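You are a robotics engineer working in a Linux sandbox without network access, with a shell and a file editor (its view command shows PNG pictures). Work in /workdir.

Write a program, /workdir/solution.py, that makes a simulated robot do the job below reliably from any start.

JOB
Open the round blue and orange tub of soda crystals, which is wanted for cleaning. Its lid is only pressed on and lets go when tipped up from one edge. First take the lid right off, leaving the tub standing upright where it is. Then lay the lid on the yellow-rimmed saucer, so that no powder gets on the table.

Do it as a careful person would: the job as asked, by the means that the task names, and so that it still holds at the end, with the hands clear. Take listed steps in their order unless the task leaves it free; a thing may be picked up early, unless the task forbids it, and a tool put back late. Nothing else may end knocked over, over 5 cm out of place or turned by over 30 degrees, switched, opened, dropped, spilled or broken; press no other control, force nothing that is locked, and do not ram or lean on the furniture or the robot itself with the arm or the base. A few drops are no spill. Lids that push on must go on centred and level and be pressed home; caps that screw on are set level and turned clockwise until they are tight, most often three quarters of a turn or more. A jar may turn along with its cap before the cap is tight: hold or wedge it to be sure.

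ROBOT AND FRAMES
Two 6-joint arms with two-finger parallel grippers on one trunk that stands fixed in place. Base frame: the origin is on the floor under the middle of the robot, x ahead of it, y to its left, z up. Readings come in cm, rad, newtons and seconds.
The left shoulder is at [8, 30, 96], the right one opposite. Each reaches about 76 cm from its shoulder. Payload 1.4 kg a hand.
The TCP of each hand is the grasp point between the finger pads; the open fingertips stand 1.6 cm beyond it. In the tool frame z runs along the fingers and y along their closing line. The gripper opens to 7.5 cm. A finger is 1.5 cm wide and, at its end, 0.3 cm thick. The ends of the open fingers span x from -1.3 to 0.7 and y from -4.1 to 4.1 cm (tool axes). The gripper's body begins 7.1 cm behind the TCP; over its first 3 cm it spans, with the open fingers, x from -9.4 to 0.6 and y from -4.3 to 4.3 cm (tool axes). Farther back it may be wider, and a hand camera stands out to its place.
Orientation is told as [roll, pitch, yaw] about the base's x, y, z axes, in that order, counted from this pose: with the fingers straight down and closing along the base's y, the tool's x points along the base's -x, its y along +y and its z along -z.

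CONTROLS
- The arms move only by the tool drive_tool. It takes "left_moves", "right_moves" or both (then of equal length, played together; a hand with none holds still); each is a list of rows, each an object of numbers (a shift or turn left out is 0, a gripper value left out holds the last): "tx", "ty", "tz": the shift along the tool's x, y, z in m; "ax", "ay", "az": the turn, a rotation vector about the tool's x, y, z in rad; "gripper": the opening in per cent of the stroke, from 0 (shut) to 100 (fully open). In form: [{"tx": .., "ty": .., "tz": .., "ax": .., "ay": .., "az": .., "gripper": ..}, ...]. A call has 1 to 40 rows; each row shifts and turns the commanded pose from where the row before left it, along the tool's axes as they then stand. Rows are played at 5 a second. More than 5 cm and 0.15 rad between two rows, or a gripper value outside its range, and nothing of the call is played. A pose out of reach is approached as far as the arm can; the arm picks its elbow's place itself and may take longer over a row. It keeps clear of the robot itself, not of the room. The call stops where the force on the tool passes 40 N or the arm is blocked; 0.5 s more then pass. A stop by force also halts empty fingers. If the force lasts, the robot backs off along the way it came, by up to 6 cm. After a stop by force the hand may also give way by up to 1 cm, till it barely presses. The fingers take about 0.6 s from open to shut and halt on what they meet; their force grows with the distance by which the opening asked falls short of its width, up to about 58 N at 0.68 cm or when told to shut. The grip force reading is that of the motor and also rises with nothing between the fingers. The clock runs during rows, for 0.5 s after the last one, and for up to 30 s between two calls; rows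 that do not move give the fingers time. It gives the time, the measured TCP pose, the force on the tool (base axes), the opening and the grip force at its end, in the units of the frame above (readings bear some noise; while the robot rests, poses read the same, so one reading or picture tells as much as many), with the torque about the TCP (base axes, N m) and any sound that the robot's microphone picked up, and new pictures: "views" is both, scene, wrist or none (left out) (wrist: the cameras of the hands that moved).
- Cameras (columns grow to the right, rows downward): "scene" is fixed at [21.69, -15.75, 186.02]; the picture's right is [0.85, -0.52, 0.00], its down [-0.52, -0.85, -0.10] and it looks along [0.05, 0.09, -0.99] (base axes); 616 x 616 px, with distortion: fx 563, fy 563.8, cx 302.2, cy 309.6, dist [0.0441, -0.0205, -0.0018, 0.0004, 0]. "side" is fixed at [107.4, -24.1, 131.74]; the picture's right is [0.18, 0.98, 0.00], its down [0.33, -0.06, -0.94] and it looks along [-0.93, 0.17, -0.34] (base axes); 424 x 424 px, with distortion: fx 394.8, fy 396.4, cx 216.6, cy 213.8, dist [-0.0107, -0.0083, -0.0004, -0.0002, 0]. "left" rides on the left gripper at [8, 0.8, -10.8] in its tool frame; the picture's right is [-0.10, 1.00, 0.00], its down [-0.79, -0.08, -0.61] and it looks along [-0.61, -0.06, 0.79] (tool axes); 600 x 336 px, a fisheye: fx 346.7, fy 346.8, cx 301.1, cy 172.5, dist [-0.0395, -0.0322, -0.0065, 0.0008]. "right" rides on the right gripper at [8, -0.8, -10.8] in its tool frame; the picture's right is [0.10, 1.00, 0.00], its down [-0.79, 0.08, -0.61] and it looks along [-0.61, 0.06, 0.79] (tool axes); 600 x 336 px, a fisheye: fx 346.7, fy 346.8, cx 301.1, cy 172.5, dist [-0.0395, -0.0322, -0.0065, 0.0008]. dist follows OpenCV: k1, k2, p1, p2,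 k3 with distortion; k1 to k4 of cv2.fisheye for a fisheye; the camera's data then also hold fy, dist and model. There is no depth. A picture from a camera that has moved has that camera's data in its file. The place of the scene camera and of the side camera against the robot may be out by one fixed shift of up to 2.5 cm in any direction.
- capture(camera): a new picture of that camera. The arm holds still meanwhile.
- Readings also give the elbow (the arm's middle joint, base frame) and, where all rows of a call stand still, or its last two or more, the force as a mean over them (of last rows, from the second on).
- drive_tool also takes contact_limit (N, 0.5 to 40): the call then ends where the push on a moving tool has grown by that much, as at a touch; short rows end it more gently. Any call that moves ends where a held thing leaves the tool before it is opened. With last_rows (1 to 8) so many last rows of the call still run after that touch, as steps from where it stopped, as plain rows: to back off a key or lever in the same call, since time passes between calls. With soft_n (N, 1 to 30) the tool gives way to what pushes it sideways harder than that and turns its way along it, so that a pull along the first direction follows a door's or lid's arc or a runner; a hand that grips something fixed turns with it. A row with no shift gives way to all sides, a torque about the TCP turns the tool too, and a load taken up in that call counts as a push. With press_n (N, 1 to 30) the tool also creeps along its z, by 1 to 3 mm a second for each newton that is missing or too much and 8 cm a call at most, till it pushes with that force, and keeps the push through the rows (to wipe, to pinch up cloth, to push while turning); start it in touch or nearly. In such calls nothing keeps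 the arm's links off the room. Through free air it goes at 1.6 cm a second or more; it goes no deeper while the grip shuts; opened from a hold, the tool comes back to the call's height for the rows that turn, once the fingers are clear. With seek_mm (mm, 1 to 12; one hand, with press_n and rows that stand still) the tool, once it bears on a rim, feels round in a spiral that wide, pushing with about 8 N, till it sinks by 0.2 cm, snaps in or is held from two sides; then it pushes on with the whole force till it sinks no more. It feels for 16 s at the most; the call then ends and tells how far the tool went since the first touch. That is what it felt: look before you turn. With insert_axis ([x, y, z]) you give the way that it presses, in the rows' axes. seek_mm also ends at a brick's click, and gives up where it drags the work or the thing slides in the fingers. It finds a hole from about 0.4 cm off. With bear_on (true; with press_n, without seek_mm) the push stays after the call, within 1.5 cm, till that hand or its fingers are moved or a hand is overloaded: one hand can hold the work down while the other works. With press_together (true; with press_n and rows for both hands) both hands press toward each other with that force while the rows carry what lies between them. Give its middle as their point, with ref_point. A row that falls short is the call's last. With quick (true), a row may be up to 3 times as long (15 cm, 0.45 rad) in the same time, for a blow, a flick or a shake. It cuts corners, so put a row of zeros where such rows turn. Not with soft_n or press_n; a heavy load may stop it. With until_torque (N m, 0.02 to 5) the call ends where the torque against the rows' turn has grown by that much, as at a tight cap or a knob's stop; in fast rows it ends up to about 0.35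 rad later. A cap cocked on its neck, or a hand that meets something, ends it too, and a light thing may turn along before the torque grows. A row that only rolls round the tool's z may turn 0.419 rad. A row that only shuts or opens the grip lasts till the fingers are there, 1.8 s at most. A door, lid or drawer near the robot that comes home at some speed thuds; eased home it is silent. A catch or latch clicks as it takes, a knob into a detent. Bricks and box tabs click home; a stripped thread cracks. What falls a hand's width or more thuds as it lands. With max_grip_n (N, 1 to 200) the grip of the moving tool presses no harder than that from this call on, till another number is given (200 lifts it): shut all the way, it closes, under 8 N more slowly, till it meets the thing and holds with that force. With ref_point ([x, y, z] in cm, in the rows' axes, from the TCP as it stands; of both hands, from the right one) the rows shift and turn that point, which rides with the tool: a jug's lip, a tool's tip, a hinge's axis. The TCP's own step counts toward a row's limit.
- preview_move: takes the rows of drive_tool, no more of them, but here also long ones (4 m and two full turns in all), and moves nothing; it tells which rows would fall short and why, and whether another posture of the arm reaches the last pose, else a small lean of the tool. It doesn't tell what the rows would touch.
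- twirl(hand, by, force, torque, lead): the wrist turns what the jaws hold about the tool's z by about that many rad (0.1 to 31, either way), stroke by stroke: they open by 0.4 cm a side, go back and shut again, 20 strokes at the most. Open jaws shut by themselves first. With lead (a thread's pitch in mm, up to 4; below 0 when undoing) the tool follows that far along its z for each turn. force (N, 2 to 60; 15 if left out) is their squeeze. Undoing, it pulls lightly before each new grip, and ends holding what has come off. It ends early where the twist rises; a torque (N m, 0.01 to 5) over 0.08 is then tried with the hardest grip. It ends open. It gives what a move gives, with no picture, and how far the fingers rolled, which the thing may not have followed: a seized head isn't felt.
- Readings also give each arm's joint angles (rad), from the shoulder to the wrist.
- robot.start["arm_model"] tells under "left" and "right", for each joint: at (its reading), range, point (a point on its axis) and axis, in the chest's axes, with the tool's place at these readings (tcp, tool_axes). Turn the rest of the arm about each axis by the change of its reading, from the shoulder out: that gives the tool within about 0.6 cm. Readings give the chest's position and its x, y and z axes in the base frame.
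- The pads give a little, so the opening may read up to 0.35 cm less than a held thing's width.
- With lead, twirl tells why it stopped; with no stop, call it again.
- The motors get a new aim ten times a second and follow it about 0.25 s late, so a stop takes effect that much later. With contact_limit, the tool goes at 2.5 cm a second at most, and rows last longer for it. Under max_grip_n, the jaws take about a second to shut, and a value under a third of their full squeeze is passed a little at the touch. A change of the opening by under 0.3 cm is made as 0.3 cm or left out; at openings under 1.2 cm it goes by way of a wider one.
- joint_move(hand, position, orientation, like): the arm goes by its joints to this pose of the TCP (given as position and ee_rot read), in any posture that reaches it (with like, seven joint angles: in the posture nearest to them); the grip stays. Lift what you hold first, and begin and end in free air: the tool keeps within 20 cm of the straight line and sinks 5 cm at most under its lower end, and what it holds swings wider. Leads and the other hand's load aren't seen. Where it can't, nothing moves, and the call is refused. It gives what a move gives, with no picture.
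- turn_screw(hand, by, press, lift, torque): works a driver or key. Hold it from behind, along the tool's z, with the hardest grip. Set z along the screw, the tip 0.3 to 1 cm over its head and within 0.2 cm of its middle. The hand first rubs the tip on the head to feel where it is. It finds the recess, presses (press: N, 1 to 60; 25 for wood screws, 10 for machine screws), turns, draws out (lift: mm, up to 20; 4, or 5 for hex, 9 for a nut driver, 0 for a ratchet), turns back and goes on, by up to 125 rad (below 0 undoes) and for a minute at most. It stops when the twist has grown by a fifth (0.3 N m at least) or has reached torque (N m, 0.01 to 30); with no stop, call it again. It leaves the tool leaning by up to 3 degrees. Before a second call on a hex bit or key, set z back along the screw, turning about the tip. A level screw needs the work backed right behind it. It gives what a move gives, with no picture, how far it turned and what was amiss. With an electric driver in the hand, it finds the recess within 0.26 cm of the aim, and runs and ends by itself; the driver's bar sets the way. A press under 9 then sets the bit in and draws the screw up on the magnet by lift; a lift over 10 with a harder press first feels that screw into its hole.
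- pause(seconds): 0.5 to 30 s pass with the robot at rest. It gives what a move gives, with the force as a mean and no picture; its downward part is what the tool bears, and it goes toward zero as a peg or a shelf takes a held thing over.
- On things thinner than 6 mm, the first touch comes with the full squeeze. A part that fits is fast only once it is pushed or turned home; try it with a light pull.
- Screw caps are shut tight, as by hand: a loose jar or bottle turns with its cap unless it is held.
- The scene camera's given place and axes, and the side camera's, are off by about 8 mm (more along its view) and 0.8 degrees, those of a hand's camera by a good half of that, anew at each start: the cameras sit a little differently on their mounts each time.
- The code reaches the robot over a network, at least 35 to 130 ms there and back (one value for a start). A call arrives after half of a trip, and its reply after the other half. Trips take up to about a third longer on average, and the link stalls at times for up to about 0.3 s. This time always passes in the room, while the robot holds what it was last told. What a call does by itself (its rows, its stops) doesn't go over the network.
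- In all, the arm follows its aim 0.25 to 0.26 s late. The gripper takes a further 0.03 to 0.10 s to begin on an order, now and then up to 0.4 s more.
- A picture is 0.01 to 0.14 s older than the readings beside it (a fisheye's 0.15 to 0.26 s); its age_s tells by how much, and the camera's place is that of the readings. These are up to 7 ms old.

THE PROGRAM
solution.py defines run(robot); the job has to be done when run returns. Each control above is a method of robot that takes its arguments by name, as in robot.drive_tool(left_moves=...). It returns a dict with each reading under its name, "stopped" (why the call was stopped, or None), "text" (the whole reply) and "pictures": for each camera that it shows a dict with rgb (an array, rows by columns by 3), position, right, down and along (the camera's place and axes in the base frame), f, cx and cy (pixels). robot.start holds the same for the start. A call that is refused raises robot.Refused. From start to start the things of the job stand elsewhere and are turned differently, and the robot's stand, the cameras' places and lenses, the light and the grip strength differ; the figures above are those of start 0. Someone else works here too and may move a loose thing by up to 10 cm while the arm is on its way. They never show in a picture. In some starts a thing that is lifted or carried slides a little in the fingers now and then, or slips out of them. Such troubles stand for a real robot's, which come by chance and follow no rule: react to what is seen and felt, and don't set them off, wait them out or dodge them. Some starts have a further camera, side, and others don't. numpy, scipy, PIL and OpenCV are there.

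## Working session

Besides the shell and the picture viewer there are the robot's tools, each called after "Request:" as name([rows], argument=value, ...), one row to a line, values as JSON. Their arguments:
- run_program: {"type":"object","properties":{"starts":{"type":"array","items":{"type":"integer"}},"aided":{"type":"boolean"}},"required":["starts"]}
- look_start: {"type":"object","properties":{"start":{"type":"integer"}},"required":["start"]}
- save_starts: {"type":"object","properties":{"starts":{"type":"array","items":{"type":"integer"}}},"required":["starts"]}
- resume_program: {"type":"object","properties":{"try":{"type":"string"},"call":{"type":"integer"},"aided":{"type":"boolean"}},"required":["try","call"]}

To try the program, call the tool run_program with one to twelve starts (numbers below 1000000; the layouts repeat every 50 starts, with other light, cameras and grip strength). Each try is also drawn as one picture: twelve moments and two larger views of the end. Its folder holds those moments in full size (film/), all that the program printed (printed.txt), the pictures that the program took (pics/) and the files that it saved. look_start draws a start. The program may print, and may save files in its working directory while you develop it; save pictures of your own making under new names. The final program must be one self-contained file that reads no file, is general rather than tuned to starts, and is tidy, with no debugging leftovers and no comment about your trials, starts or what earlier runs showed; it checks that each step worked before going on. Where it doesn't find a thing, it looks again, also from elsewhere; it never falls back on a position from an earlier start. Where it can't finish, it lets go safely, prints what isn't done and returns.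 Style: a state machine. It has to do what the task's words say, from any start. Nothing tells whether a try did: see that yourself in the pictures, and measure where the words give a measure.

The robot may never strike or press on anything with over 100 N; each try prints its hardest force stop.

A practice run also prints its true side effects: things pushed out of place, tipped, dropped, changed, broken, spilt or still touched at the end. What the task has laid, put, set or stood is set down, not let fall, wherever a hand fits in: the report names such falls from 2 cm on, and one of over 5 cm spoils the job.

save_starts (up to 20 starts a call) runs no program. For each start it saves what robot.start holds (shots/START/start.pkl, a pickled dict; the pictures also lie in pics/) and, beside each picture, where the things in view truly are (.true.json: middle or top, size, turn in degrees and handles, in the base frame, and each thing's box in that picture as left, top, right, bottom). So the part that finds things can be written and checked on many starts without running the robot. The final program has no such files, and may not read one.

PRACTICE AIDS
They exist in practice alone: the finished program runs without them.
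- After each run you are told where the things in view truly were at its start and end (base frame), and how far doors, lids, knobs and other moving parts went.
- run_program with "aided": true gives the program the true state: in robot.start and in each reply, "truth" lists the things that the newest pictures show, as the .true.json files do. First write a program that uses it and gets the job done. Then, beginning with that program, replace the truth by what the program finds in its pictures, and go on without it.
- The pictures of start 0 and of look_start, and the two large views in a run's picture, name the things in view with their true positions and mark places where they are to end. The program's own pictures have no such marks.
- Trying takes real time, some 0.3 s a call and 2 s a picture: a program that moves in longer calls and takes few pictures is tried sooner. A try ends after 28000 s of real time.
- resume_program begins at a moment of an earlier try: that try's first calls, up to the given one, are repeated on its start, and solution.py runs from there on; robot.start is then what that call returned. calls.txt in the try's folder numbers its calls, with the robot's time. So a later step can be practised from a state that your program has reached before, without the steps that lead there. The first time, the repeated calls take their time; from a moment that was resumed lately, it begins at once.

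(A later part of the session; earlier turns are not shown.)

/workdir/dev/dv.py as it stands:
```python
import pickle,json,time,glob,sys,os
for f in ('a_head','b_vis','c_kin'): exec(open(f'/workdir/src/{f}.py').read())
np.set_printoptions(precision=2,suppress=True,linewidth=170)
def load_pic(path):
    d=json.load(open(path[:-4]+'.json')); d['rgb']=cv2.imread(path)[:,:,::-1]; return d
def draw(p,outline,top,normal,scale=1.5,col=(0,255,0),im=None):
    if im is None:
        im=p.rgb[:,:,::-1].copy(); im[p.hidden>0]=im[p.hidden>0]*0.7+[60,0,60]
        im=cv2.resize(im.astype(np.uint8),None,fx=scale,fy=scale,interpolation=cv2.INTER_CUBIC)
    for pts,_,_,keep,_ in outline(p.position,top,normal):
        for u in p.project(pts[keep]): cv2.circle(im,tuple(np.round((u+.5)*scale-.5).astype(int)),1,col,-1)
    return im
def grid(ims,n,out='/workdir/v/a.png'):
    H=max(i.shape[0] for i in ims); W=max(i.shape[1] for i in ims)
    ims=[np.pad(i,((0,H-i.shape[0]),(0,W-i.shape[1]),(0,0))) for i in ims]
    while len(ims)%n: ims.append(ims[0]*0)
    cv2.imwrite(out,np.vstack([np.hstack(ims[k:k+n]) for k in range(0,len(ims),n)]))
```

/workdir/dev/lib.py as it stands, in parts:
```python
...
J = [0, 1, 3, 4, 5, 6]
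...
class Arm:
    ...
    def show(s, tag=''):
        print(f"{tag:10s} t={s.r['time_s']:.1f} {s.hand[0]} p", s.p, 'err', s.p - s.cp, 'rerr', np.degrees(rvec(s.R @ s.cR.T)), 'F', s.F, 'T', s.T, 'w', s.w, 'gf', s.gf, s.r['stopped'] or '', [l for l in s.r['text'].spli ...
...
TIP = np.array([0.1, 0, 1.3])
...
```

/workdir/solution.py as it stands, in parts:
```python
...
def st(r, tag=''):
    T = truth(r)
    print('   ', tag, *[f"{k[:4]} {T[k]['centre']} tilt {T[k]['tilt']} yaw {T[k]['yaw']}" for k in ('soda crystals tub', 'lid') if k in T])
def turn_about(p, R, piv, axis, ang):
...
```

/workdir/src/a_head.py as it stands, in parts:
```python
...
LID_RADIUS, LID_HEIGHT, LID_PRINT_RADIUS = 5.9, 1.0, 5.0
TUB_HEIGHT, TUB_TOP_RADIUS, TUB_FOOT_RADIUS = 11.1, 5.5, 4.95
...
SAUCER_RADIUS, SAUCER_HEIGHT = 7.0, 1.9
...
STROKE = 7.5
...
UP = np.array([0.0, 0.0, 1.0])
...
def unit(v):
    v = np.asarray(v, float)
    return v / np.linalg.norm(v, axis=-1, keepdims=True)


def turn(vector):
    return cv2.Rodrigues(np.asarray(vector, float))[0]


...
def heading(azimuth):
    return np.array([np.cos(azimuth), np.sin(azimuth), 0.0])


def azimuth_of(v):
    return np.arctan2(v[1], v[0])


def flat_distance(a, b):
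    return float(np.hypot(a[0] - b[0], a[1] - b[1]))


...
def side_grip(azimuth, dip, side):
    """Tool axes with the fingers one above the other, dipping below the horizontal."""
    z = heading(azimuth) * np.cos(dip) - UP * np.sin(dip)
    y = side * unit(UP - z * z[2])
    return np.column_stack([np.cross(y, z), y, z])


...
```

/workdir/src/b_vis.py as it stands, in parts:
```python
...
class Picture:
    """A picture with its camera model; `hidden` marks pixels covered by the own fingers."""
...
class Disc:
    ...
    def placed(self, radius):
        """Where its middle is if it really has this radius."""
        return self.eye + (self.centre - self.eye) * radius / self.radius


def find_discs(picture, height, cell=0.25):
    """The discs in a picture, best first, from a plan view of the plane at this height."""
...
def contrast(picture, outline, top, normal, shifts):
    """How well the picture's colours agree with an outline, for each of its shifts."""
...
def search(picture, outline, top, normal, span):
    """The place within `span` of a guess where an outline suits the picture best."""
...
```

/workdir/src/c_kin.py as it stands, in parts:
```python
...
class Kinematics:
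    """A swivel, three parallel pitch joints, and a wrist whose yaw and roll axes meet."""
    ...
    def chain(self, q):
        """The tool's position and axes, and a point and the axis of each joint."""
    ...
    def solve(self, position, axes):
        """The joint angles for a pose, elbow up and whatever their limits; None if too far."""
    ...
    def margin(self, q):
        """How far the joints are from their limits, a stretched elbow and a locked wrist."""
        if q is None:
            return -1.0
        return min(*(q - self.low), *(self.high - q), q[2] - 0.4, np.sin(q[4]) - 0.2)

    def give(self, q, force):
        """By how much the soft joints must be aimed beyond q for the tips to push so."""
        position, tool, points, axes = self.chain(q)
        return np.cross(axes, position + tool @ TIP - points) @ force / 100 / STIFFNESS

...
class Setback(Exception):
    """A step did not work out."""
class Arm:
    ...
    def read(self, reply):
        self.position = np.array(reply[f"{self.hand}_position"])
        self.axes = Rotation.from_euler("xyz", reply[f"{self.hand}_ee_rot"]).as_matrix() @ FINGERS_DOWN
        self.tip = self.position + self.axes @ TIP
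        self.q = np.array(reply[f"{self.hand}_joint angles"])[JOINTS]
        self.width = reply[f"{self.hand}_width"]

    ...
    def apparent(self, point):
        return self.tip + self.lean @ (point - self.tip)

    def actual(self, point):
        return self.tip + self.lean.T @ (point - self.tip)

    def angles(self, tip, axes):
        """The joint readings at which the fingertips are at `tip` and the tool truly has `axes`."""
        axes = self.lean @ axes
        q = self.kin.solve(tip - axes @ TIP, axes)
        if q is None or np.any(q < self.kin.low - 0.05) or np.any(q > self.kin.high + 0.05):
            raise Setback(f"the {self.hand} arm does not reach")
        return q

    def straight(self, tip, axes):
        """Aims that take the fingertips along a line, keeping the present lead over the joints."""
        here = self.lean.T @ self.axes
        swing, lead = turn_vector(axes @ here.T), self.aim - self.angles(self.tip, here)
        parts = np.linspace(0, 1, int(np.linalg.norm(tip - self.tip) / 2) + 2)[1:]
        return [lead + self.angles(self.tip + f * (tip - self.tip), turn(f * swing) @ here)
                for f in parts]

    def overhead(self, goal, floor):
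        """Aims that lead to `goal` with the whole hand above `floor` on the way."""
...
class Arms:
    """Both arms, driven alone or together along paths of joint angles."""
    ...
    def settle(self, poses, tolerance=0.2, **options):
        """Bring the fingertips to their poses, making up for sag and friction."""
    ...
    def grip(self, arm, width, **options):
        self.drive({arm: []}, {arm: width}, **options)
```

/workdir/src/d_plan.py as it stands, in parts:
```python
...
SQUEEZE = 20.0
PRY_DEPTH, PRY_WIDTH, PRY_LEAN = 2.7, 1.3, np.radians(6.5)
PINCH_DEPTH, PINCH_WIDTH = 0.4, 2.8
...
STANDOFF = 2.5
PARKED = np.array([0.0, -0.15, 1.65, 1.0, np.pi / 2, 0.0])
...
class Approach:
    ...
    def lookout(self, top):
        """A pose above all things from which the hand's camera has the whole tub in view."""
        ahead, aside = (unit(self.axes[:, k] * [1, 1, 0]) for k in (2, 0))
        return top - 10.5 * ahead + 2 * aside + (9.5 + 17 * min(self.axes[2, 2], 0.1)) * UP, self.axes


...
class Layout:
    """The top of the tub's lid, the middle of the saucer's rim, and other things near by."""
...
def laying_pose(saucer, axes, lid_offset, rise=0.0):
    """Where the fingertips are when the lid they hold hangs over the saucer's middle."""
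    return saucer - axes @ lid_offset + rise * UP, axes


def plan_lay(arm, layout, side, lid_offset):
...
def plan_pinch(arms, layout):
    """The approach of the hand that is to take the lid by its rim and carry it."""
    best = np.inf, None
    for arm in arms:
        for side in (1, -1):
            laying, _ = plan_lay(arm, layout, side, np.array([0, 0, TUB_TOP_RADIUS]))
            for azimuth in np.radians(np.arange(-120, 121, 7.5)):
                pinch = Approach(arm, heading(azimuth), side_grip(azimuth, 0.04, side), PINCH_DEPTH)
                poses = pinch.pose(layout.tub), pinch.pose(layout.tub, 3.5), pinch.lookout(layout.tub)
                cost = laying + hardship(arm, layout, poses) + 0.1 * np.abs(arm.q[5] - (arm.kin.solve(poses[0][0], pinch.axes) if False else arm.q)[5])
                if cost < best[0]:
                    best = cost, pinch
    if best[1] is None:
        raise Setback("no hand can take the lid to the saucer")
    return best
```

```bash
cd /workdir && sed -i 's/ + 0.1 \* np.abs(arm.q\[5\] - (arm.kin.solve(poses\[0\]\[0\], pinch.axes) if False else arm.q)\[5\])//' src/d_plan.py && cat > src/e_job.py <<'E'


# ---------------------------------------------------------------- the job

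class Job:
    """The state machine: each state is a method that returns the next one."""

    def __init__(self, robot):
        self.robot = robot
        self.arms = Arms(robot)
        self.layout = None
        self.tops = {}  # the lid's top as each arm finds it in its own readings
        self.squeeze = SQUEEZE

    @property
    def floor(self):
        return self.layout.tub[2] + 2.5

    def locate(self, arm, outline, guess, span=0.0):
        """Where a level thing is in the arm's readings; also learns how these lean."""
        picture, top, normal = arm.picture(), arm.apparent(guess), arm.lean @ UP
        if span:
            top = search(picture, lid_outline if outline is tub_outline else outline, top, normal, span)
        fit = fit_outline(picture, outline, top, normal)
        if fit.found < 30 or fit.share < 0.45:
            return None
        arm.lean = turn(np.cross(UP, fit.normal))
        return arm.actual(fit.top)

    def travel(self, poses, widths=None):
        self.arms.drive({arm: arm.overhead(arm.angles(*pose), self.floor)
                         for arm, pose in poses.items()}, widths)

    def come_beside(self, approaches, widths):
        """From above, bring the fingertips beside the tub and correct them by sight."""
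        self.travel({a.arm: a.pose(self.tops[a.arm], STANDOFF, 10.5) for a in approaches}, widths)
        self.arms.drive({a.arm: a.arm.straight(*a.pose(self.tops[a.arm], STANDOFF, 0.5))
                         for a in approaches}, pace=2.0)
        for a in approaches:
            for _ in range(3):
                top = self.locate(a.arm, tub_outline, self.tops[a.arm], 2.0)
                if top is None:
                    raise Setback("the tub is not where it was")
                change, self.tops[a.arm] = np.linalg.norm(top - self.tops[a.arm]), top
                self.arms.settle({a.arm: a.pose(top, STANDOFF - 0.7)}, 0.4)
                if change < 0.5:
                    break

    def survey(self):
        discs = [d for d in find_discs(Picture(self.robot.start["pictures"]["scene"]), 95.0)
                 if d.score > 0.65]
        lid, saucer = sorted(discs[:2], key=lambda d: -d.band)
        tub = lid.placed(LID_RADIUS)
        rim = tub[2] - TUB_HEIGHT + SAUCER_HEIGHT
        saucer = saucer.eye + (saucer.centre - saucer.eye) * (rim - saucer.eye[2]) / (95.0 - saucer.eye[2])
        self.layout = Layout(tub, saucer, [])
        return self.sight_tub

    def sight_tub(self):
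        _, self.pry_way, self.brace_way = plan_clamp(self.arms.both, self.layout, self.squeeze)
        ways = self.pry_way, self.brace_way
        self.travel({a.arm: a.lookout(self.layout.tub) for a in ways}, {a.arm: STROKE for a in ways})
        for a in ways:
            self.tops[a.arm] = self.locate(a.arm, tub_outline, self.layout.tub, 7.0)
            if self.tops[a.arm] is None:
                raise Setback("the tub is not in view")
        tub = np.mean([self.tops[a.arm] for a in ways], axis=0)
        moved, self.layout.tub = flat_distance(tub, self.layout.tub), tub
        return self.sight_tub if moved > 4 else self.clamp

    def clamp(self):
        ways = self.pry_way, self.brace_way
        self.come_beside(ways, {self.pry_way.arm: PRY_WIDTH, self.brace_way.arm: 0.4})
        self.arms.settle({a.arm: a.pose(self.tops[a.arm], 0.8) for a in ways}, pace=1.0)
        self.arms.drive({a.arm: a.arm.straight(*a.pose(self.tops[a.arm], -0.1)) for a in ways}, pace=0.4)
        self.unloaded = {a.arm: a.arm.aim for a in ways}
        self.arms.drive({a.arm: [a.arm.aim + a.arm.kin.give(a.arm.q, self.squeeze * a.inward)]
                         for a in ways}, pace=1.2, rest=0)
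        return self.pry

    def lid_gap(self, way):
        """How far the lid's near edge stands above its seat."""
        arm = way.arm
        picture = arm.picture()
        body = fit_outline(picture, body_outline, arm.apparent(self.tops[arm]), arm.lean @ UP)
        hinge = body.top + TUB_TOP_RADIUS * arm.lean @ way.inward
        tilts = [turn(np.cross(body.normal, way.inward) * gap / (2 * LID_RADIUS))
                 for gap in np.arange(0, 2.5, 0.2)]
        lids = [(hinge + tilt @ (body.top - hinge), tilt @ body.normal) for tilt in tilts]
        lid = fit_outline(picture, lid_outline, *max(
            lids, key=lambda lid: contrast(picture, lid_outline, *lid, np.zeros((1, 3)))),
            reach=(7, 4, 3), slack=0.1, lean=0.02)
        edge = lid.top - LID_RADIUS * unit(way.inward - lid.normal * (way.inward @ lid.normal))
        return (edge - body.top) @ body.normal

    def pry(self):
        way, width = self.pry_way, PRY_WIDTH
        arm = way.arm
        for step in (0.8, 0.6, 0.6, 0.6):
            width += step
            rise = arm.axes[:, 1] * np.sign(arm.axes[2, 1]) * step / 2
            self.arms.drive({arm: arm.straight(arm.tip + rise, arm.lean.T @ arm.axes)}, {arm: width})
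            if self.lid_gap(way) > 0.45:
                break
        self.arms.drive({arm: arm.straight(arm.tip - UP * (width - PRY_WIDTH) / 2, arm.lean.T @ arm.axes)},
                        {arm: PRY_WIDTH})
        return self.unclamp

    def unclamp(self):
        ways = self.pry_way, self.brace_way
        self.arms.drive({a.arm: [self.unloaded[a.arm]] for a in ways}, pace=1.2, rest=0)
        self.arms.drive({a.arm: a.arm.straight(*a.pose(self.tops[a.arm], STANDOFF + 0.5)) for a in ways}, pace=1.0)
        return self.sight_lid

    def sight_lid(self):
        _, self.pinch_way = plan_pinch(self.arms.both, self.layout)
        way = self.pinch_way
        paths = {arm: arm.overhead(PARKED, self.floor) for arm in self.arms.both}
        paths[way.arm] = way.arm.overhead(way.arm.angles(*way.lookout(self.layout.tub)), self.floor)
        self.arms.drive(paths)
        self.tops[way.arm] = self.locate(way.arm, tub_outline, self.layout.tub, 7.0)
        if self.tops[way.arm] is None:
            raise Setback("the tub is not in view")
        return self.pinch

    def pinch(self):
        way = self.pinch_way
        arm = way.arm
        self.come_beside([way], {arm: PINCH_WIDTH})
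        self.arms.settle({arm: way.pose(self.tops[arm], 0.9)}, pace=1.0)
        self.arms.drive({arm: arm.straight(*way.pose(self.tops[arm], -0.4))}, pace=0.4)
        self.arms.grip(arm, 0.0, max_grip_n=30, rest=3)
        self.lid_offset = way.axes.T @ (way.inward * TUB_TOP_RADIUS)
        return self.lift

    def lift(self):
        arm = self.pinch_way.arm
        self.arms.drive({arm: arm.straight(arm.tip + 4 * UP, self.pinch_way.axes)}, pace=0.6)
        arm.picture()
        return self.carry

    def carry(self):
        arm, layout = self.pinch_way.arm, self.layout
        _, axes = plan_lay(arm, layout, np.sign(self.pinch_way.axes[2, 1]), self.lid_offset)
        goal = arm.angles(*laying_pose(layout.saucer, axes, self.lid_offset, 14.0))
        self.arms.drive({arm: arm.overhead(goal, layout.tub[2])}, pace=2.0)
        saucer = layout.saucer
        for rise, span in ((5.0, 7.0), (2.5, 2.0)):
            saucer = self.locate(arm, saucer_outline, saucer, span)
            if saucer is None:
                raise Setback("the saucer is not in view")
            self.arms.settle({arm: laying_pose(saucer, axes, self.lid_offset, rise)}, 0.4, pace=1.5)
        self.lay_pose = laying_pose(saucer, axes, self.lid_offset, 0.7)
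        return self.lay

    def lay(self):
        arm = self.pinch_way.arm
        tip, axes = self.lay_pose
        self.arms.settle({arm: (tip, axes)}, pace=0.5)
        arm.picture()
        self.arms.grip(arm, 1.6)
        arm.picture()
        self.arms.drive({arm: arm.straight(tip - 3 * unit(axes[:, 2] * [1, 1, 0]), axes)}, pace=0.5)
        self.arms.drive({arm: arm.overhead(PARKED, self.floor)})
        return None


def run(robot):
    job = Job(robot)
    state = job.survey
    while state is not None:
        print(state.__name__)
        try:
            state = state()
        except Setback as setback:
            print("Not done:", setback)
            return
E
cat > dev/dbg.py <<'E'


# ------------------------------------------------ dev logging
import pickle, time
np.set_printoptions(precision=2, suppress=True, linewidth=200)
LAST = {}
def _truth(r):
    t = r.get('truth')
    if not t: return ''
    if isinstance(t, dict): t = t.get('things', t)
    LAST.update({x['name']: x for x in t}); T = {x['name']: x for x in t}
    return ' '.join(f"{k[:4]}{T[k]['centre']}t{T[k]['tilt']}y{T[k]['yaw']:.0f}" for k in ('soda crystals tub', 'lid', 'saucer') if k in T).replace(', ', ',')
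class Spy:
    def __init__(s, robot): s.r = robot; s.start = robot.start; s.Refused = robot.Refused; s.n = 0
    def __getattr__(s, k): return getattr(s.r, k)
    def capture(s, **kw):
        r = s.r.capture(**kw); s.n += 1; print(f'  #{s.n} cap', kw['camera'], _truth(r)); return r
    def drive_tool(s, **kw):
        r = s.r.drive_tool(**kw); s.n += 1; s.last = r; s.kw = kw
        snd = [l for l in r['text'].split('\n') if 'sound' in l.lower() or 'short' in l.lower()]
        if r['stopped'] or snd: print(f'  #{s.n} STOP', r['stopped'], snd)
        return r
_drive = Arms.drive
def drive(s, paths, widths=None, **kw):
    try: _drive(s, paths, widths, **kw)
    finally:
        r = s.robot.last; o = f"  #{s.robot.n} t{r['time_s']:.0f}"
        for a in paths:
            p, R = a.kin.pose(a.aim)
            o += f" | {a.hand[0]} {a.tip} e{a.position - p} w{a.width:.2f} F{np.round(r[a.hand + '_wrist_force']).astype(int)} m{a.kin.margin(a.q):.2f}"
        print(o, _truth(r))
Arms.drive = drive
_fit = fit_outline
FITS = []
def fit_outline(picture, outline, top, normal=UP, **kw):
    f = _fit(picture, outline, top, normal, **kw)
    print(f'     fit {outline.__name__[:-8]} {f.top} d{f.top - top} n{np.degrees(f.normal[:2])} {f.found} {f.share:.2f}')
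    FITS.append(dict(n=ROBOT.n, outline=outline.__name__, top=top, normal=normal, kw=kw, fit=(f.top, f.normal, f.found, f.share), position=picture.position, hidden=np.packbits(picture.hidden), truth=dict(LAST)))
    return f
def _wrap(cls, name):
    g = getattr(cls, name)
    def h(*a, **k):
        v = g(*a, **k); print('     ' + name, v); return v
    setattr(cls, name, h)
_wrap(Job, 'locate'); _wrap(Job, 'lid_gap')
_pc = plan_clamp
def _desc(a): return f"{a.arm.hand} in {np.degrees(azimuth_of(a.inward)):.0f} hd {np.degrees(azimuth_of(a.axes[:,2])):.0f} dip {-np.degrees(np.arcsin(a.axes[2,2])):.0f} s{a.axes[2,1]:.2f}"
def plan_clamp(arms, layout, *a):
    r = _pc(arms, layout, *a); print('   PLAN', layout, round(r[0], 2), _desc(r[1]), '|', _desc(r[2]), 'mounts', [x.mount for x in arms]); return r
_pp = plan_pinch
def plan_pinch(*a):
    r = _pp(*a); print('   PLAN', round(r[0], 2), _desc(r[1])); return r
_run = run
def run(robot):
    global ROBOT
    ROBOT = Spy(robot); print(_truth(robot.start))
    try: _run(ROBOT)
    finally: pickle.dump(FITS, open('fits.pkl', 'wb'))
E
cat > mk.sh <<'E'
#!/bin/sh
# mk.sh [extra files]: build solution.py; no extras = the final form
cd /workdir && cat src/a_head.py src/b_vis.py src/c_kin.py src/d_plan.py src/e_job.py "$@" > solution.py && python3 -m py_compile solution.py && wc -l solution.py
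E
chmod +x mk.sh && ./mk.sh dev/dbg.py
```

```text
946 solution.py
```

Request:
run_program(starts=[7], aided=true)

```text
start 7: the program ran to its end; ended at 58 s after 43 calls; force stops 0; side effects: tub with lid was pushed out of place; saucer was pushed out of place; tub with lid/cap is still touched; picture: runs/015_start7/film.png
truly, at the start (base frame, cm): soda crystals tub middle [51.2, -11.1, 94.0], turned 83.0 degrees; lid middle [51.2, -11.1, 99.2], turned 83.0 degrees; saucer middle [48.0, 12.2, 89.5], turned -131.0 degrees; ramekin middle [66.3, -42.0, 90.9], turned -90.0 degrees; round stool seat middle [14.0, -56.0, 64.3], turned to -0.0 degrees (shut -1350.0, open 4050.0)
truly, at the end (base frame, cm): soda crystals tub middle [45.2, 12.7, 95.1], turned 43.0 degrees; lid middle [46.5, 11.6, 100.1], turned 43.0 degrees; saucer middle [49.0, 23.4, 89.5], turned -140.0 degrees; ramekin middle [66.3, -42.0, 90.9], turned -90.0 degrees
truly, parts that move: round stool seat turns from -1350 (shut) to 4050 (open) degrees: -0 at the start, -0 to -0 on the way, -0 at the end
0y21 sauc[48.0,12.2,89.5]t0y-131
     fit tub [44.1  -9.09 99.77] d[ 0.12 -0.73 -0.38] n[-2.67  0.77] 91 0.71
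     locate [43.71 -8.98 99.8 ]
pinch
  #30 t42 | l [ 41.81  -1.29 109.63] e[ 0.19 -0.04 -0.25] w2.76 F[ 4 -1  0] m0.36 soda[43.4,-8.1,94.0]t0y22 lid[43.4,-8.1,99.2]t0y21 sauc[48.0,12.2,89.5]t0y-131
  #31 t44 | l [ 41.56  -1.22 100.73] e[0.04 0.02 0.5 ] w2.76 F[0 1 1] m0.38 soda[43.4,-8.1,94.0]t0y22 lid[43.4,-8.1,99.2]t0y21 sauc[48.0,12.2,89.5]t0y-131
  #32 cap left soda[43.4,-8.1,94.0]t0y22 lid[43.4,-8.1,99.2]t0y21 sauc[48.0,12.2,89.5]t0y-131
     fit tub [ 43.64  -8.82 100.42] d[-0.88  0.58 -0.01] n[-0.31  0.11] 96 0.88
     locate [ 43.64  -8.82 100.39]
  #33 t45 | l [41.38 -1.73 99.6 ] e[-0.31  0.05  0.12] w2.76 F[-1  2  1] m0.38 soda[43.4,-8.1,94.0]t0y22 lid[43.4,-8.1,99.2]t0y21 sauc[48.0,12.2,89.5]t0y-131
  #34 t46 | l [41.77 -1.78 99.92] e[-0.3   0.04  0.05] w2.76 F[-3  1  0] m0.38 soda[43.4,-8.1,94.0]t0y22 lid[43.4,-8.1,99.2]t0y21 sauc[48.0,12.2,89.5]t0y-131
  #35 cap left soda[43.4,-8.1,94.0]t0y22 lid[43.4,-8.1,99.2]t0y21 sauc[48.0,12.2,89.5]t0y-131
     fit tub [ 43.63  -8.72 100.43] d[-1.84  1.23 -0.12] n[-0.55  0.14] 120 0.92
     locate [ 43.64  -8.72 100.4 ]
  #36 t47 | l [ 41.85  -1.76 100.13] e[-0.2  -0.05  0.18] w2.76 F[-2  1  2] m0.38 soda[43.4,-8.1,94.0]t0y22 lid[43.4,-8.1,99.2]t0y21 sauc[48.0,12.2,89.5]t0y-131
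  #37 t48 | l [ 41.94  -2.34 100.04] e[-0.25  0.14  0.22] w2.76 F[-3  2  1] m0.39 soda[43.4,-8.1,94.0]t0y22 lid[43.4,-8.1,99.2]t0y21 sauc[48.0,12.2,89.5]t0y-131
  #38 t50 | l [ 42.33  -3.53 100.03] e[-0.22  0.41  0.26] w2.76 F[-4  4  2] m0.41 soda[43.5,-8.4,94.0]t0y22 lid[43.5,-8.4,99.2]t0y22 sauc[48.0,12.2,89.5]t0y-131
  #39 t52 | l [42.4  -3.68 99.84] e[-0.15  0.26  0.08] w0.85 F[-2  3  0] m0.41 soda[43.5,-8.6,94.0]t0y22 lid[43.5,-8.6,99.2]t0y22 sauc[48.0,12.2,89.5]t0y-131
lift
  #40 t55 | l [ 42.66  -3.81 100.73] e[ 0.09  0.13 -2.95] w0.85 F[ 1 -1 -7] m0.43 soda[43.6,-8.5,94.3]t5y23 lid[43.9,-8.8,99.6]t5y23 sauc[48.0,12.2,89.5]t0y-131
  #41 cap left soda[43.6,-8.5,94.3]t5y23 lid[43.9,-8.8,99.6]t5y23 sauc[48.0,12.2,89.5]t0y-131
carry
  #42 t58 | l [ 44.12  16.27 102.15] e[-0.24 -0.59 -2.31] w0.85 F[ 4 -1 -4] m0.43 soda[45.2,12.7,95.1]t19y43 lid[46.5,11.6,100.1]t19y43 sauc[49.0,23.4,89.5]t0y-140
  #43 cap left soda[45.2,12.7,95.1]t19y43 lid[46.5,11.6,100.1]t19y43 sauc[49.0,23.4,89.5]t0y-140
     fit saucer [44.27  9.4  92.82] d[ 0.35  0.12 -0.07] n[-0.27  1.72] 14 0.29
     locate None
Not done: the saucer is not in view
```

```bash
cd /workdir && head -62 runs/015_start7/printed.txt | cut -c1-230; ls runs/015_start7/pics | grep png | tr '\n' ' '
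```

```text
soda[51.2,-11.1,94.0]t0y83 lid[51.2,-11.1,99.2]t0y83 sauc[48.0,12.2,89.5]t0y-131
survey
sight_tub
   PLAN Layout(tub=array([ 51.61, -10.94,  98.27]), saucer=array([47.81, 12.81, 89.07]), others=[]) 1.15 left in -118 hd -77 dip 0 s-0.98 | right in 63 hd 63 dip 22 s0.93 mounts [array([-0.57,  0.03,  0.47]), array([-0.75,  0.18, 
  #1 t9 | l [ 47.54  -0.99 108.19] e[0.14 0.13 0.47] w7.50 F[ 5 -2  2] m0.29 | r [ 44.96 -19.24 101.72] e[-0.03  0.09  0.33] w7.50 F[0 0 2] m0.28 soda[51.2,-11.1,94.0]t0y83 lid[51.2,-11.1,99.2]t0y83 sauc[48.0,12.2,89.5]t0y-131
  #2 cap left soda[51.2,-11.1,94.0]t0y83 lid[51.2,-11.1,99.2]t0y83 sauc[48.0,12.2,89.5]t0y-131
     fit tub [ 51.39 -11.82 100.22] d[ 0.77 -1.3  -0.5 ] n[-1.61  1.44] 185 0.83
     locate [ 51.16 -11.62  99.85]
  #3 cap right soda[51.2,-11.1,94.0]t0y83 lid[51.2,-11.1,99.2]t0y83 sauc[48.0,12.2,89.5]t0y-131
     fit tub [ 51.45 -10.79 100.34] d[ 0.33 -0.3   0.38] n[-2.57  0.53] 167 0.65
     locate [ 51.39 -10.77 100.13]
clamp
  #4 t14 | l [ 55.06  -4.24 107.95] e[-0.32  0.25  0.4 ] w1.36 F[-6  2  1] m0.29 | r [ 47.47 -17.97 108.19] e[-0.28 -0.21  0.25] w0.39 F[-5  0 -3] m0.29 soda[51.2,-11.1,94.0]t0y83 lid[51.2,-11.1,99.2]t0y83 sauc[48.0,12.2,89.5]t0y-
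  #5 t16 | l [55.56 -4.49 97.66] e[-0.06  0.24  0.57] w1.36 F[-4  0  2] m0.28 | r [ 47.99 -17.84  98.31] e[ 0.03 -0.29  0.63] w0.39 F[ 0 -2  2] m0.30 soda[51.2,-11.1,94.0]t0y83 lid[51.2,-11.1,99.2]t0y83 sauc[48.0,12.2,89.5]t0y-131
  #6 cap left soda[51.2,-11.1,94.0]t0y83 lid[51.2,-11.1,99.2]t0y83 sauc[48.0,12.2,89.5]t0y-131
     fit tub [ 52.09 -13.1  100.64] d[ 0.17  0.22 -0.02] n[-0.81  1.22] 72 0.79
     locate [ 52.13 -13.16 100.5 ]
  #7 t17 | l [55.79 -6.81 97.61] e[-0.27  0.09  0.51] w1.36 F[-5  3  1] m0.29 soda[51.2,-11.1,94.0]t0y83 lid[51.2,-11.1,99.2]t0y83 sauc[48.0,12.2,89.5]t0y-131
  #8 cap left soda[51.2,-11.1,94.0]t0y83 lid[51.2,-11.1,99.2]t0y83 sauc[48.0,12.2,89.5]t0y-131
     fit tub [ 52.12 -12.98 100.7 ] d[-0.6   0.7  -0.16] n[-0.92  1.12] 73 0.77
     locate [ 52.17 -13.04 100.63]
  #9 t19 | l [56.09 -6.77 97.83] e[-0.24 -0.14  0.52] w1.36 F[ 5 -1 -1] m0.29 soda[51.2,-11.1,94.0]t0y83 lid[51.2,-11.1,99.2]t0y83 sauc[48.0,12.2,89.5]t0y-131
  #10 cap right soda[51.2,-11.1,94.0]t0y83 lid[51.2,-11.1,99.2]t0y83 sauc[48.0,12.2,89.5]t0y-131
     fit tub [ 51.41 -10.34  99.94] d[-2.1   0.    0.73] n[-0.66  2.03] 73 0.61
     locate [ 51.43 -10.4  100.16]
  #11 t20 | r [ 47.9  -16.66  97.02] e[-0.18 -0.19  0.17] w0.39 F[-3  0  0] m0.33 soda[51.2,-11.1,94.0]t0y83 lid[51.2,-11.1,99.2]t0y83 sauc[48.0,12.2,89.5]t0y-131
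  #12 t21 | r [ 48.07 -16.75  97.19] e[-0.22 -0.17 -0.1 ] w0.39 F[-3  1 -1] m0.34 soda[51.2,-11.1,94.0]t0y83 lid[51.2,-11.1,99.2]t0y83 sauc[48.0,12.2,89.5]t0y-131
  #13 t22 | l [55.91 -7.14 97.45] e[0.09 0.2  0.12] w1.36 F[2 0 1] m0.29 | r [ 48.54 -16.18  97.51] e[-0.26 -0.47 -0.06] w0.39 F[-2 -1  0] m0.35 soda[51.3,-11.0,94.0]t0y83 lid[51.3,-11.0,99.2]t0y83 sauc[48.0,12.2,89.5]t0y-131
  #14 t23 | l [55.5  -7.53 97.37] e[-0.    0.1  -0.34] w1.36 F[ 5  0 -2] m0.29 soda[51.3,-11.0,94.0]t0y83 lid[51.3,-11.0,99.2]t0y83 sauc[48.0,12.2,89.5]t0y-131
  #15 t24 | l [55.56 -7.49 97.27] e[-0.04  0.04 -0.89] w1.36 F[ 0  1 -2] m0.29 soda[51.3,-11.0,94.0]t0y83 lid[51.3,-11.0,99.2]t0y83 sauc[48.0,12.2,89.5]t0y-131
  #16 t25 | l [55.55 -7.47 97.45] e[-0.08  0.   -1.26] w1.36 F[ 3  0 -2] m0.29 soda[51.3,-11.0,94.0]t0y83 lid[51.3,-11.0,99.2]t0y83 sauc[48.0,12.2,89.5]t0y-131
  #17 t26 | l [56.11 -7.57 98.19] e[ 0.81  0.65 -0.91] w1.33 F[ 6  0 -2] m0.29 | r [ 48.85 -15.41  97.15] e[-0.4  -0.79 -0.36] w0.39 F[-5 -4  1] m0.37 soda[51.2,-10.2,94.0]t0y77 lid[51.2,-10.2,99.2]t0y77 sauc[48.0,12.2,89.5]t0y-13
  #18 t29 | l [ 49.88 -13.13  98.24] e[ 3.15  1.7  -0.67] w1.36 F[10  2 -3] m0.30 | r [ 49.   -12.16  98.65] e[ 0.04 -1.16 -0.66] w0.37 F[ 1 -6  1] m0.36 soda[43.9,-8.6,94.0]t0y20 lid[43.9,-8.6,99.2]t0y20 sauc[48.0,12.2,89.5]t0y-1
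pry
  #19 t30 | l [ 49.59 -13.38  98.1 ] e[ 2.82  1.44 -1.2 ] w2.05 F[ 6  3 -3] m0.30 soda[43.5,-8.2,94.0]t0y21 lid[43.5,-8.2,99.2]t0y21 sauc[48.0,12.2,89.5]t0y-131
  #20 cap left soda[43.5,-8.2,94.0]t0y21 lid[43.5,-8.2,99.2]t0y21 sauc[48.0,12.2,89.5]t0y-131
     fit body [ 52.12 -12.99 100.67] d[0. 0. 0.] n[-0.92  1.12] 0 0.00
     fit lid [ 52.12 -12.99 100.67] d[0. 0. 0.] n[-0.92  1.12] 0 0.00
     lid_gap -6.840483238561926e-15
  #21 t31 | l [ 49.55 -13.39  98.09] e[ 2.74  1.43 -1.49] w2.65 F[ 5  4 -3] m0.29 soda[43.5,-8.2,94.0]t0y21 lid[43.5,-8.2,99.2]t0y21 sauc[48.0,12.2,89.5]t0y-131
  #22 cap left soda[43.5,-8.2,94.0]t0y21 lid[43.5,-8.2,99.2]t0y21 sauc[48.0,12.2,89.5]t0y-131
     fit body [ 52.12 -12.99 100.67] d[0. 0. 0.] n[-0.92  1.12] 0 0.00
     fit lid [ 52.12 -12.99 100.67] d[0. 0. 0.] n[-0.92  1.12] 0 0.00
     lid_gap -6.72946093609941e-15
  #23 t32 | l [ 49.53 -13.4   98.02] e[ 2.67  1.41 -1.86] w3.36 F[ 9  1 -4] m0.30 soda[43.4,-8.2,94.0]t0y21 lid[43.4,-8.2,99.2]t0y21 sauc[48.0,12.2,89.5]t0y-131
  #24 cap left soda[43.4,-8.2,94.0]t0y21 lid[43.4,-8.2,99.2]t0y21 sauc[48.0,12.2,89.5]t0y-131
     fit body [ 52.12 -12.99 100.67] d[0. 0. 0.] n[-0.92  1.12] 0 0.00
     fit lid [ 52.07 -13.04 101.6 ] d[0. 0. 0.] n[-5.37 -7.47] 0 0.00
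     lid_gap 1.9228727944906363
  #25 t33 | l [ 49.57 -13.44  98.34] e[ 2.69  1.38 -0.55] w1.24 F[5 2 0] m0.29 soda[43.4,-8.1,94.0]t0y22 lid[43.4,-8.1,99.2]t0y21 sauc[48.0,12.2,89.5]t0y-131
unclamp
  #26 t35 | l [55.02 -8.27 98.55] e[-0.22 -0.04 -0.56] w1.24 F[ 6 -2 -4] m0.29 | r [ 49.17 -14.42  97.78] e[-0.07  0.17  0.24] w0.39 F[0 1 0] m0.36 soda[43.4,-8.1,94.0]t0y22 lid[43.4,-8.1,99.2]t0y21 sauc[48.0,12.2,89.5]t0y-131
  #27 t37 | l [56.62 -5.6  98.97] e[-0.24 -0.16  0.56] w1.24 F[-5  1  2] m0.29 | r [ 47.79 -17.91  96.91] e[ 0.18  0.1  -0.3 ] w0.39 F[ 4 -1 -1] m0.33 soda[43.4,-8.1,94.0]t0y22 lid[43.4,-8.1,99.2]t0y21 sauc[48.0,12.2,89.5]t0y-131
sight_lid
   PLAN 0.5 left in -75 hd -75 dip 2 s-1.00
  #28 t40 | l [ 46.68  -1.83 108.19] e[ 0.07 -0.25 -0.61] w1.24 F[ 4 -1  1] m0.33 | r [ 39.93 -30.09 106.51] e[-0.04 -0.1  -0.27] w0.39 F[ 2  0 -1] m0.54 soda[43.4,-8.1,94.0]t0y22 lid[43.4,-8.1,99.2]t0y21 sauc[48.0,12.2,89.5]t0y-1
  #29 cap left soda[43.4,-8.1,94.0]t0y22 lid[43.4,-8.1,99.2]t0y21 sauc[48.0,12.2,89.5]t0y-131
     fit tub [44.1  -9.09 99.77] d[ 0.12 -0.73 -0.38] n[-2.67  0.77] 91 0.71
     locate [43.71 -8.98 99.8 ]
pinch
  #30 t42 | l [ 41.81  -1.29 109.63] e[ 0.19 -0.04 -0.25] w2.76 F[ 4 -1  0] m0.36 soda[43.4,-8.1,94.0]t0y22 lid[43.4,-8.1,99.2]t0y21 sauc[48.0,12.2,89.5]t0y-131
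  #31 t44 | l [ 41.56  -1.22 100.73] e[0.04 0.02 0.5 ] w2.76 F[0 1 1] m0.38 soda[43.4,-8.1,94.0]t0y22 lid[43.4,-8.1,99.2]t0y21 sauc[48.0,12.2,89.5]t0y-131
000_left.png 000_right.png 000_scene.png 000_side.png 003_left.png 004_right.png 008_left.png 010_left.png 012_right.png 024_left.png 026_left.png 029_left.png 035_left.png 038_left.png 042_left.png 049_left.png 052_left.png 
```

```bash
cd /workdir && head -20 runs/015_start7/calls.txt | cut -c1-150 && python3 - <<'E'
s=open('dev/dbg.py').read()
s=s.replace("position=picture.position, hidden=np.packbits(picture.hidden), truth=dict(LAST)))","pic=_pack(picture), truth=dict(LAST)))")
s=s.replace("_fit = fit_outline","""def _pack(p):
    if not hasattr(p, 'pk'): p.pk = {**{k: v for k, v in p.__dict__.items() if k not in ('rgb', 'hidden', 'channels')}, 'rgb': cv2.imencode('.png', p.rgb.astype(np.uint8))[1], 'hidden': cv2.imencode('.png', p.hidden)[1]}
    return p.pk
_fit = fit_outline""")
open('dev/dbg.py','w').write(s)
s=open('dev/dv.py').read()
s+='''
def unpack(d):
    p=Picture.__new__(Picture); p.__dict__.update(d); p.rgb=cv2.imdecode(d['rgb'],1).astype(np.float32); p.hidden=cv2.imdecode(d['hidden'],0); p.channels={}; return p
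def load_fits(run): return pickle.load(open(glob.glob(f'/workdir/runs/{int(run):03d}_*/fits.pkl')[0],'rb'))
'''
open('dev/dv.py','w').write(s)
open('show.py','w').write('''exec(open('/workdir/dev/dv.py').read())
# show.py RUN [call numbers]: overlays of the fits
F=load_fits(sys.argv[1]); want=[int(a) for a in sys.argv[2:]]; ims={}
sc=1.0 if len({f['n'] for f in F if not want or f['n'] in want})>4 else 1.5
for f in F:
    if want and f['n'] not in want: continue
    p=unpack(f['pic']); o=globals()[f['outline']]; first=f['n'] not in ims
    ims[f['n']]=im=draw(p,o,*f['fit'][:2],scale=sc,col=(0,255,0) if first else (255,0,255),im=ims.get(f['n']))
    cv2.putText(im,f"#{f['n']} {f['fit'][2]} {f['fit'][3]:.2f}",(5,15 if first else 32),0,0.5,(0,255,255),1)
grid(list(ims.values()),3 if sc==1 else 2)
''')
E
cat > dev/t11.py <<'E'
exec(open('dev/dv.py').read())
F=pickle.load(open('runs/015_start7/fits.pkl','rb')); ims=[]
for f,n in zip(F,('003_left','004_right','008_left','010_left','012_right','024_left')):
    p=Picture(load_pic(f'runs/015_start7/pics/{n}.png')); p.position=f['position']; p.hidden=np.unpackbits(f['hidden']).reshape(336,600)
    ims.append(draw(p,tub_outline,*f['fit'][:2],scale=1))
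grid(ims,3)
E
python3 dev/t11.py
```

```text
1 9.0 s drive_tool
2 9.1 s capture
3 10.5 s capture
4 14.1 s drive_tool
5 16.0 s drive_tool
6 16.1 s capture
7 17.2 s drive_tool
8 17.3 s capture
9 18.6 s drive_tool
10 18.6 s capture
11 19.9 s drive_tool
12 20.8 s drive_tool
13 22.0 s drive_tool
14 23.0 s drive_tool
15 23.9 s drive_tool
16 24.9 s drive_tool
17 26.2 s drive_tool
18 28.6 s drive_tool
19 29.5 s drive_tool
20 29.6 s capture
```

View /workdir/v/a.png

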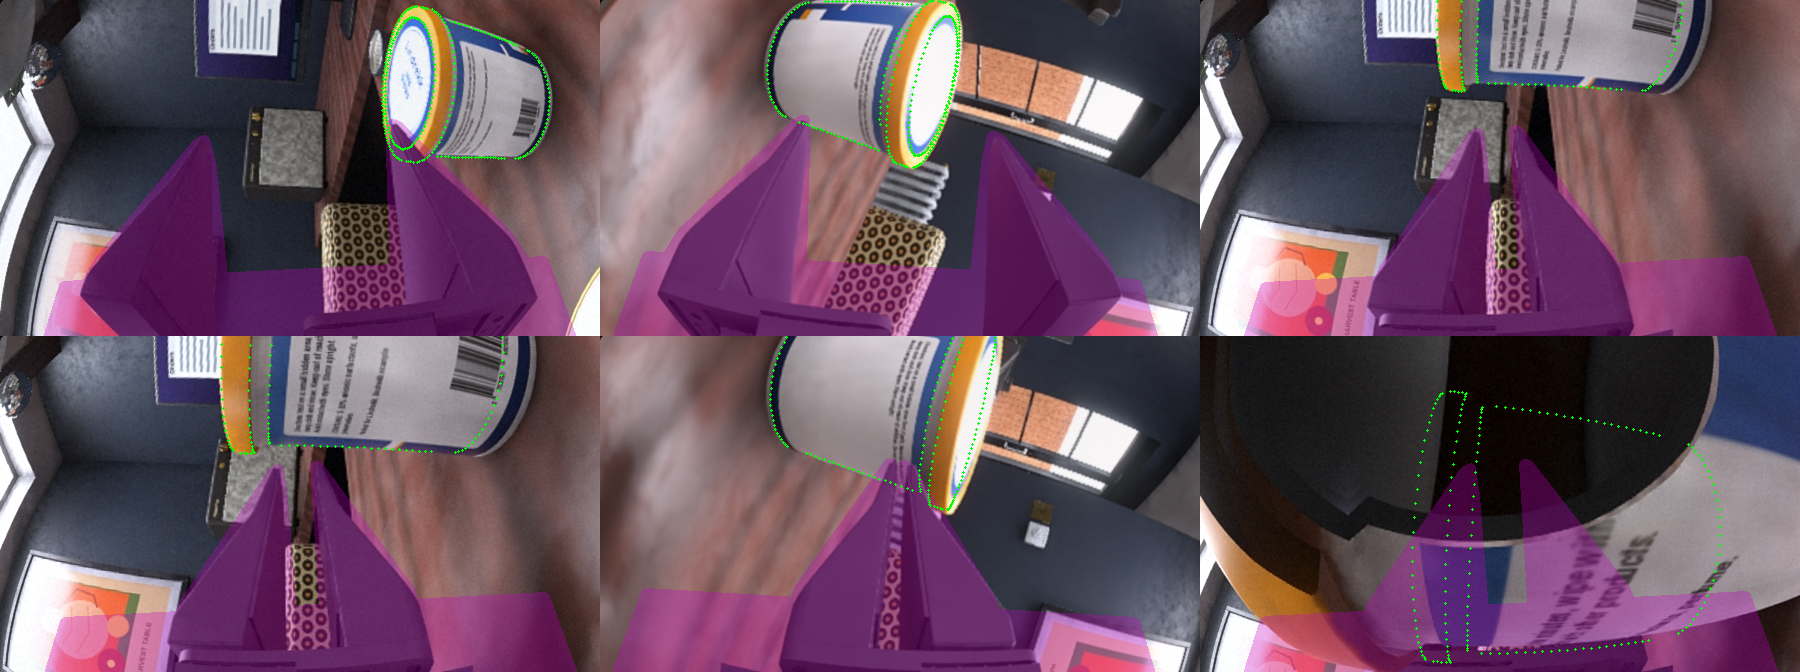

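```bash
cd /workdir && cat > dev/t12.py <<'E'
exec(open('dev/dv.py').read()); exec(open('src/d_plan.py').read())
class A: pass
def stiff(kin,q,F):
    p,R,P,Ax=kin.chain(q); J=np.cross(Ax,p+R@TIP-P).T/100
    G=np.array([(kin.give(q+1e-4*e,-F)-kin.give(q,-F))*STIFFNESS/1e-4 for e in np.eye(6)]).T
    C=J@np.linalg.solve(np.diag(STIFFNESS)-G,J.T); return np.linalg.inv(C)/100
def roll(items,Q):
    H=np.zeros((3,3)); kt=[]
    for kin,q,u in items:
        K=stiff(kin,q,Q*u)[:2,:2]; t=np.cross(UP,-u)[:2]; G=np.c_[np.eye(2),t]; H+=G.T@K@G; H[2,2]-=Q/5.4; kt.append(1/(t@np.linalg.inv(K)@t))
    return 1/np.linalg.inv(H)[2,2],np.array(kt)
s=pickle.load(open(f'shots/7/start.pkl','rb')); K={h:Kinematics(s,h) for h in HANDS}
u=heading(np.radians(-85)); R=side_grip(np.radians(62),0.09,1)
print('e9',[roll([(K['left'],np.array([0.45,0.8,1.93,-1.32,0.55,-1.46]),u),(K['right'],K['right'].solve(np.array([51.4,-18.1,97]),R),-u)],Q) for Q in (1,12,22,30)])
for i in (0,2,3,4,6,7,11,21,22,24,33,34):
    t={x['name']:np.array(x['centre']) for x in json.load(open(f'shots/{i}/pics/000_scene.true.json'))['things']}
    arms=[]
    for h in HANDS:
        a=A(); a.hand=h; a.kin=K[h]; arms.append(a)
    lay=Layout(t['lid']+.5*UP,t['saucer']+UP,[]); c,p,b=plan_clamp(arms,lay,20); it=[]
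    for a in (p,b):
        tip,R=a.pose(lay.tub); it.append((a.arm.kin,a.arm.kin.solve(tip-R@TIP,R),a.inward))
    print(i,[np.round(roll(it,Q)[0],1) for Q in (1,12,20,30)],roll(it,20)[1])
E
python3 dev/t12.py
```

```text
e9 [(np.float64(5.399321194297456), array([2.21, 3.83])), (np.float64(0.4809522101112469), array([1.87, 3.33])), (np.float64(-4.010518758281883), array([1.56, 2.85])), (np.float64(-7.618692237458294), array([1.3 , 2.45]))]
0 [np.float64(5.8), np.float64(1.0), np.float64(-2.5), np.float64(-6.9)] [3.12 1.82]
2 [np.float64(7.0), np.float64(2.0), np.float64(-1.6), np.float64(-6.2)] [1.3  5.67]
3 [np.float64(7.1), np.float64(2.1), np.float64(-1.6), np.float64(-6.2)] [1.37 5.64]
4 [np.float64(7.0), np.float64(2.3), np.float64(-1.1), np.float64(-5.5)] [2.78 2.75]
6 [np.float64(7.0), np.float64(2.0), np.float64(-1.7), np.float64(-6.3)] [1.58 5.27]
7 [np.float64(6.4), np.float64(1.5), np.float64(-2.1), np.float64(-6.5)] [2.39 2.76]
11 [np.float64(6.9), np.float64(2.0), np.float64(-1.6), np.float64(-6.1)] [1.79 5.12]
21 [np.float64(7.6), np.float64(2.5), np.float64(-1.1), np.float64(-5.7)] [2.17 4.41]
22 [np.float64(6.1), np.float64(1.4), np.float64(-2.0), np.float64(-6.4)] [1.92 3.48]
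24 [np.float64(6.4), np.float64(1.5), np.float64(-2.1), np.float64(-6.6)] [2.35 2.65]
33 [np.float64(6.7), np.float64(1.9), np.float64(-1.7), np.float64(-6.1)] [3.37 2.06]
34 [np.float64(6.1), np.float64(1.2), np.float64(-2.3), np.float64(-6.8)] [2.53 2.45]
```

```bash
cd /workdir
cat > dev/t11.py <<'E'
exec(open('dev/dv.py').read())
F=pickle.load(open('runs/015_start7/fits.pkl','rb')); ims=[]
pri=[None,None,[51.16,-11.62,99.85+.3],[51.16,-11.62,100.2],[51.39,-10.77,100.4]]
for f,n,g in zip(F,('003_left','004_right','008_left','010_left','012_right'),pri):
    p=Picture(load_pic(f'runs/015_start7/pics/{n}.png')); p.position=f['position']; p.hidden=np.unpackbits(f['hidden']).reshape(336,600)
    r=fit_outline(p,tub_outline,np.array(g) if g else f['fit'][0],f['normal']); print(r)
    ims.append(draw(p,tub_outline,r.top,r.normal,scale=3)[:700,(900 if n=='003_left' else 400):][:,:1150 if n!='003_left' else 900])
grid([ims[0][:,:900],ims[1][:,:900],ims[3][:,200:1100],ims[4][:,:900]],2)
E
python3 dev/t11.py
```

```text
Fit(top=array([ 51.39, -11.82, 100.22]), normal=array([-0.03,  0.03,  1.  ]), found=185, share=np.float64(0.8333333333333334))
Fit(top=array([ 51.45, -10.79, 100.34]), normal=array([-0.04,  0.01,  1.  ]), found=167, share=np.float64(0.65234375))
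Fit(top=array([ 51.07, -11.75, 100.34]), normal=array([-0.01,  0.  ,  1.  ]), found=68, share=np.float64(0.7816091954022989))
Fit(top=array([ 51.07, -11.8 , 100.39]), normal=array([-0.01,  0.  ,  1.  ]), found=72, share=np.float64(0.782608695652174))
Fit(top=array([ 50.79, -10.87, 100.37]), normal=array([-0.05,  0.  ,  1.  ]), found=102, share=np.float64(0.864406779661017))
```

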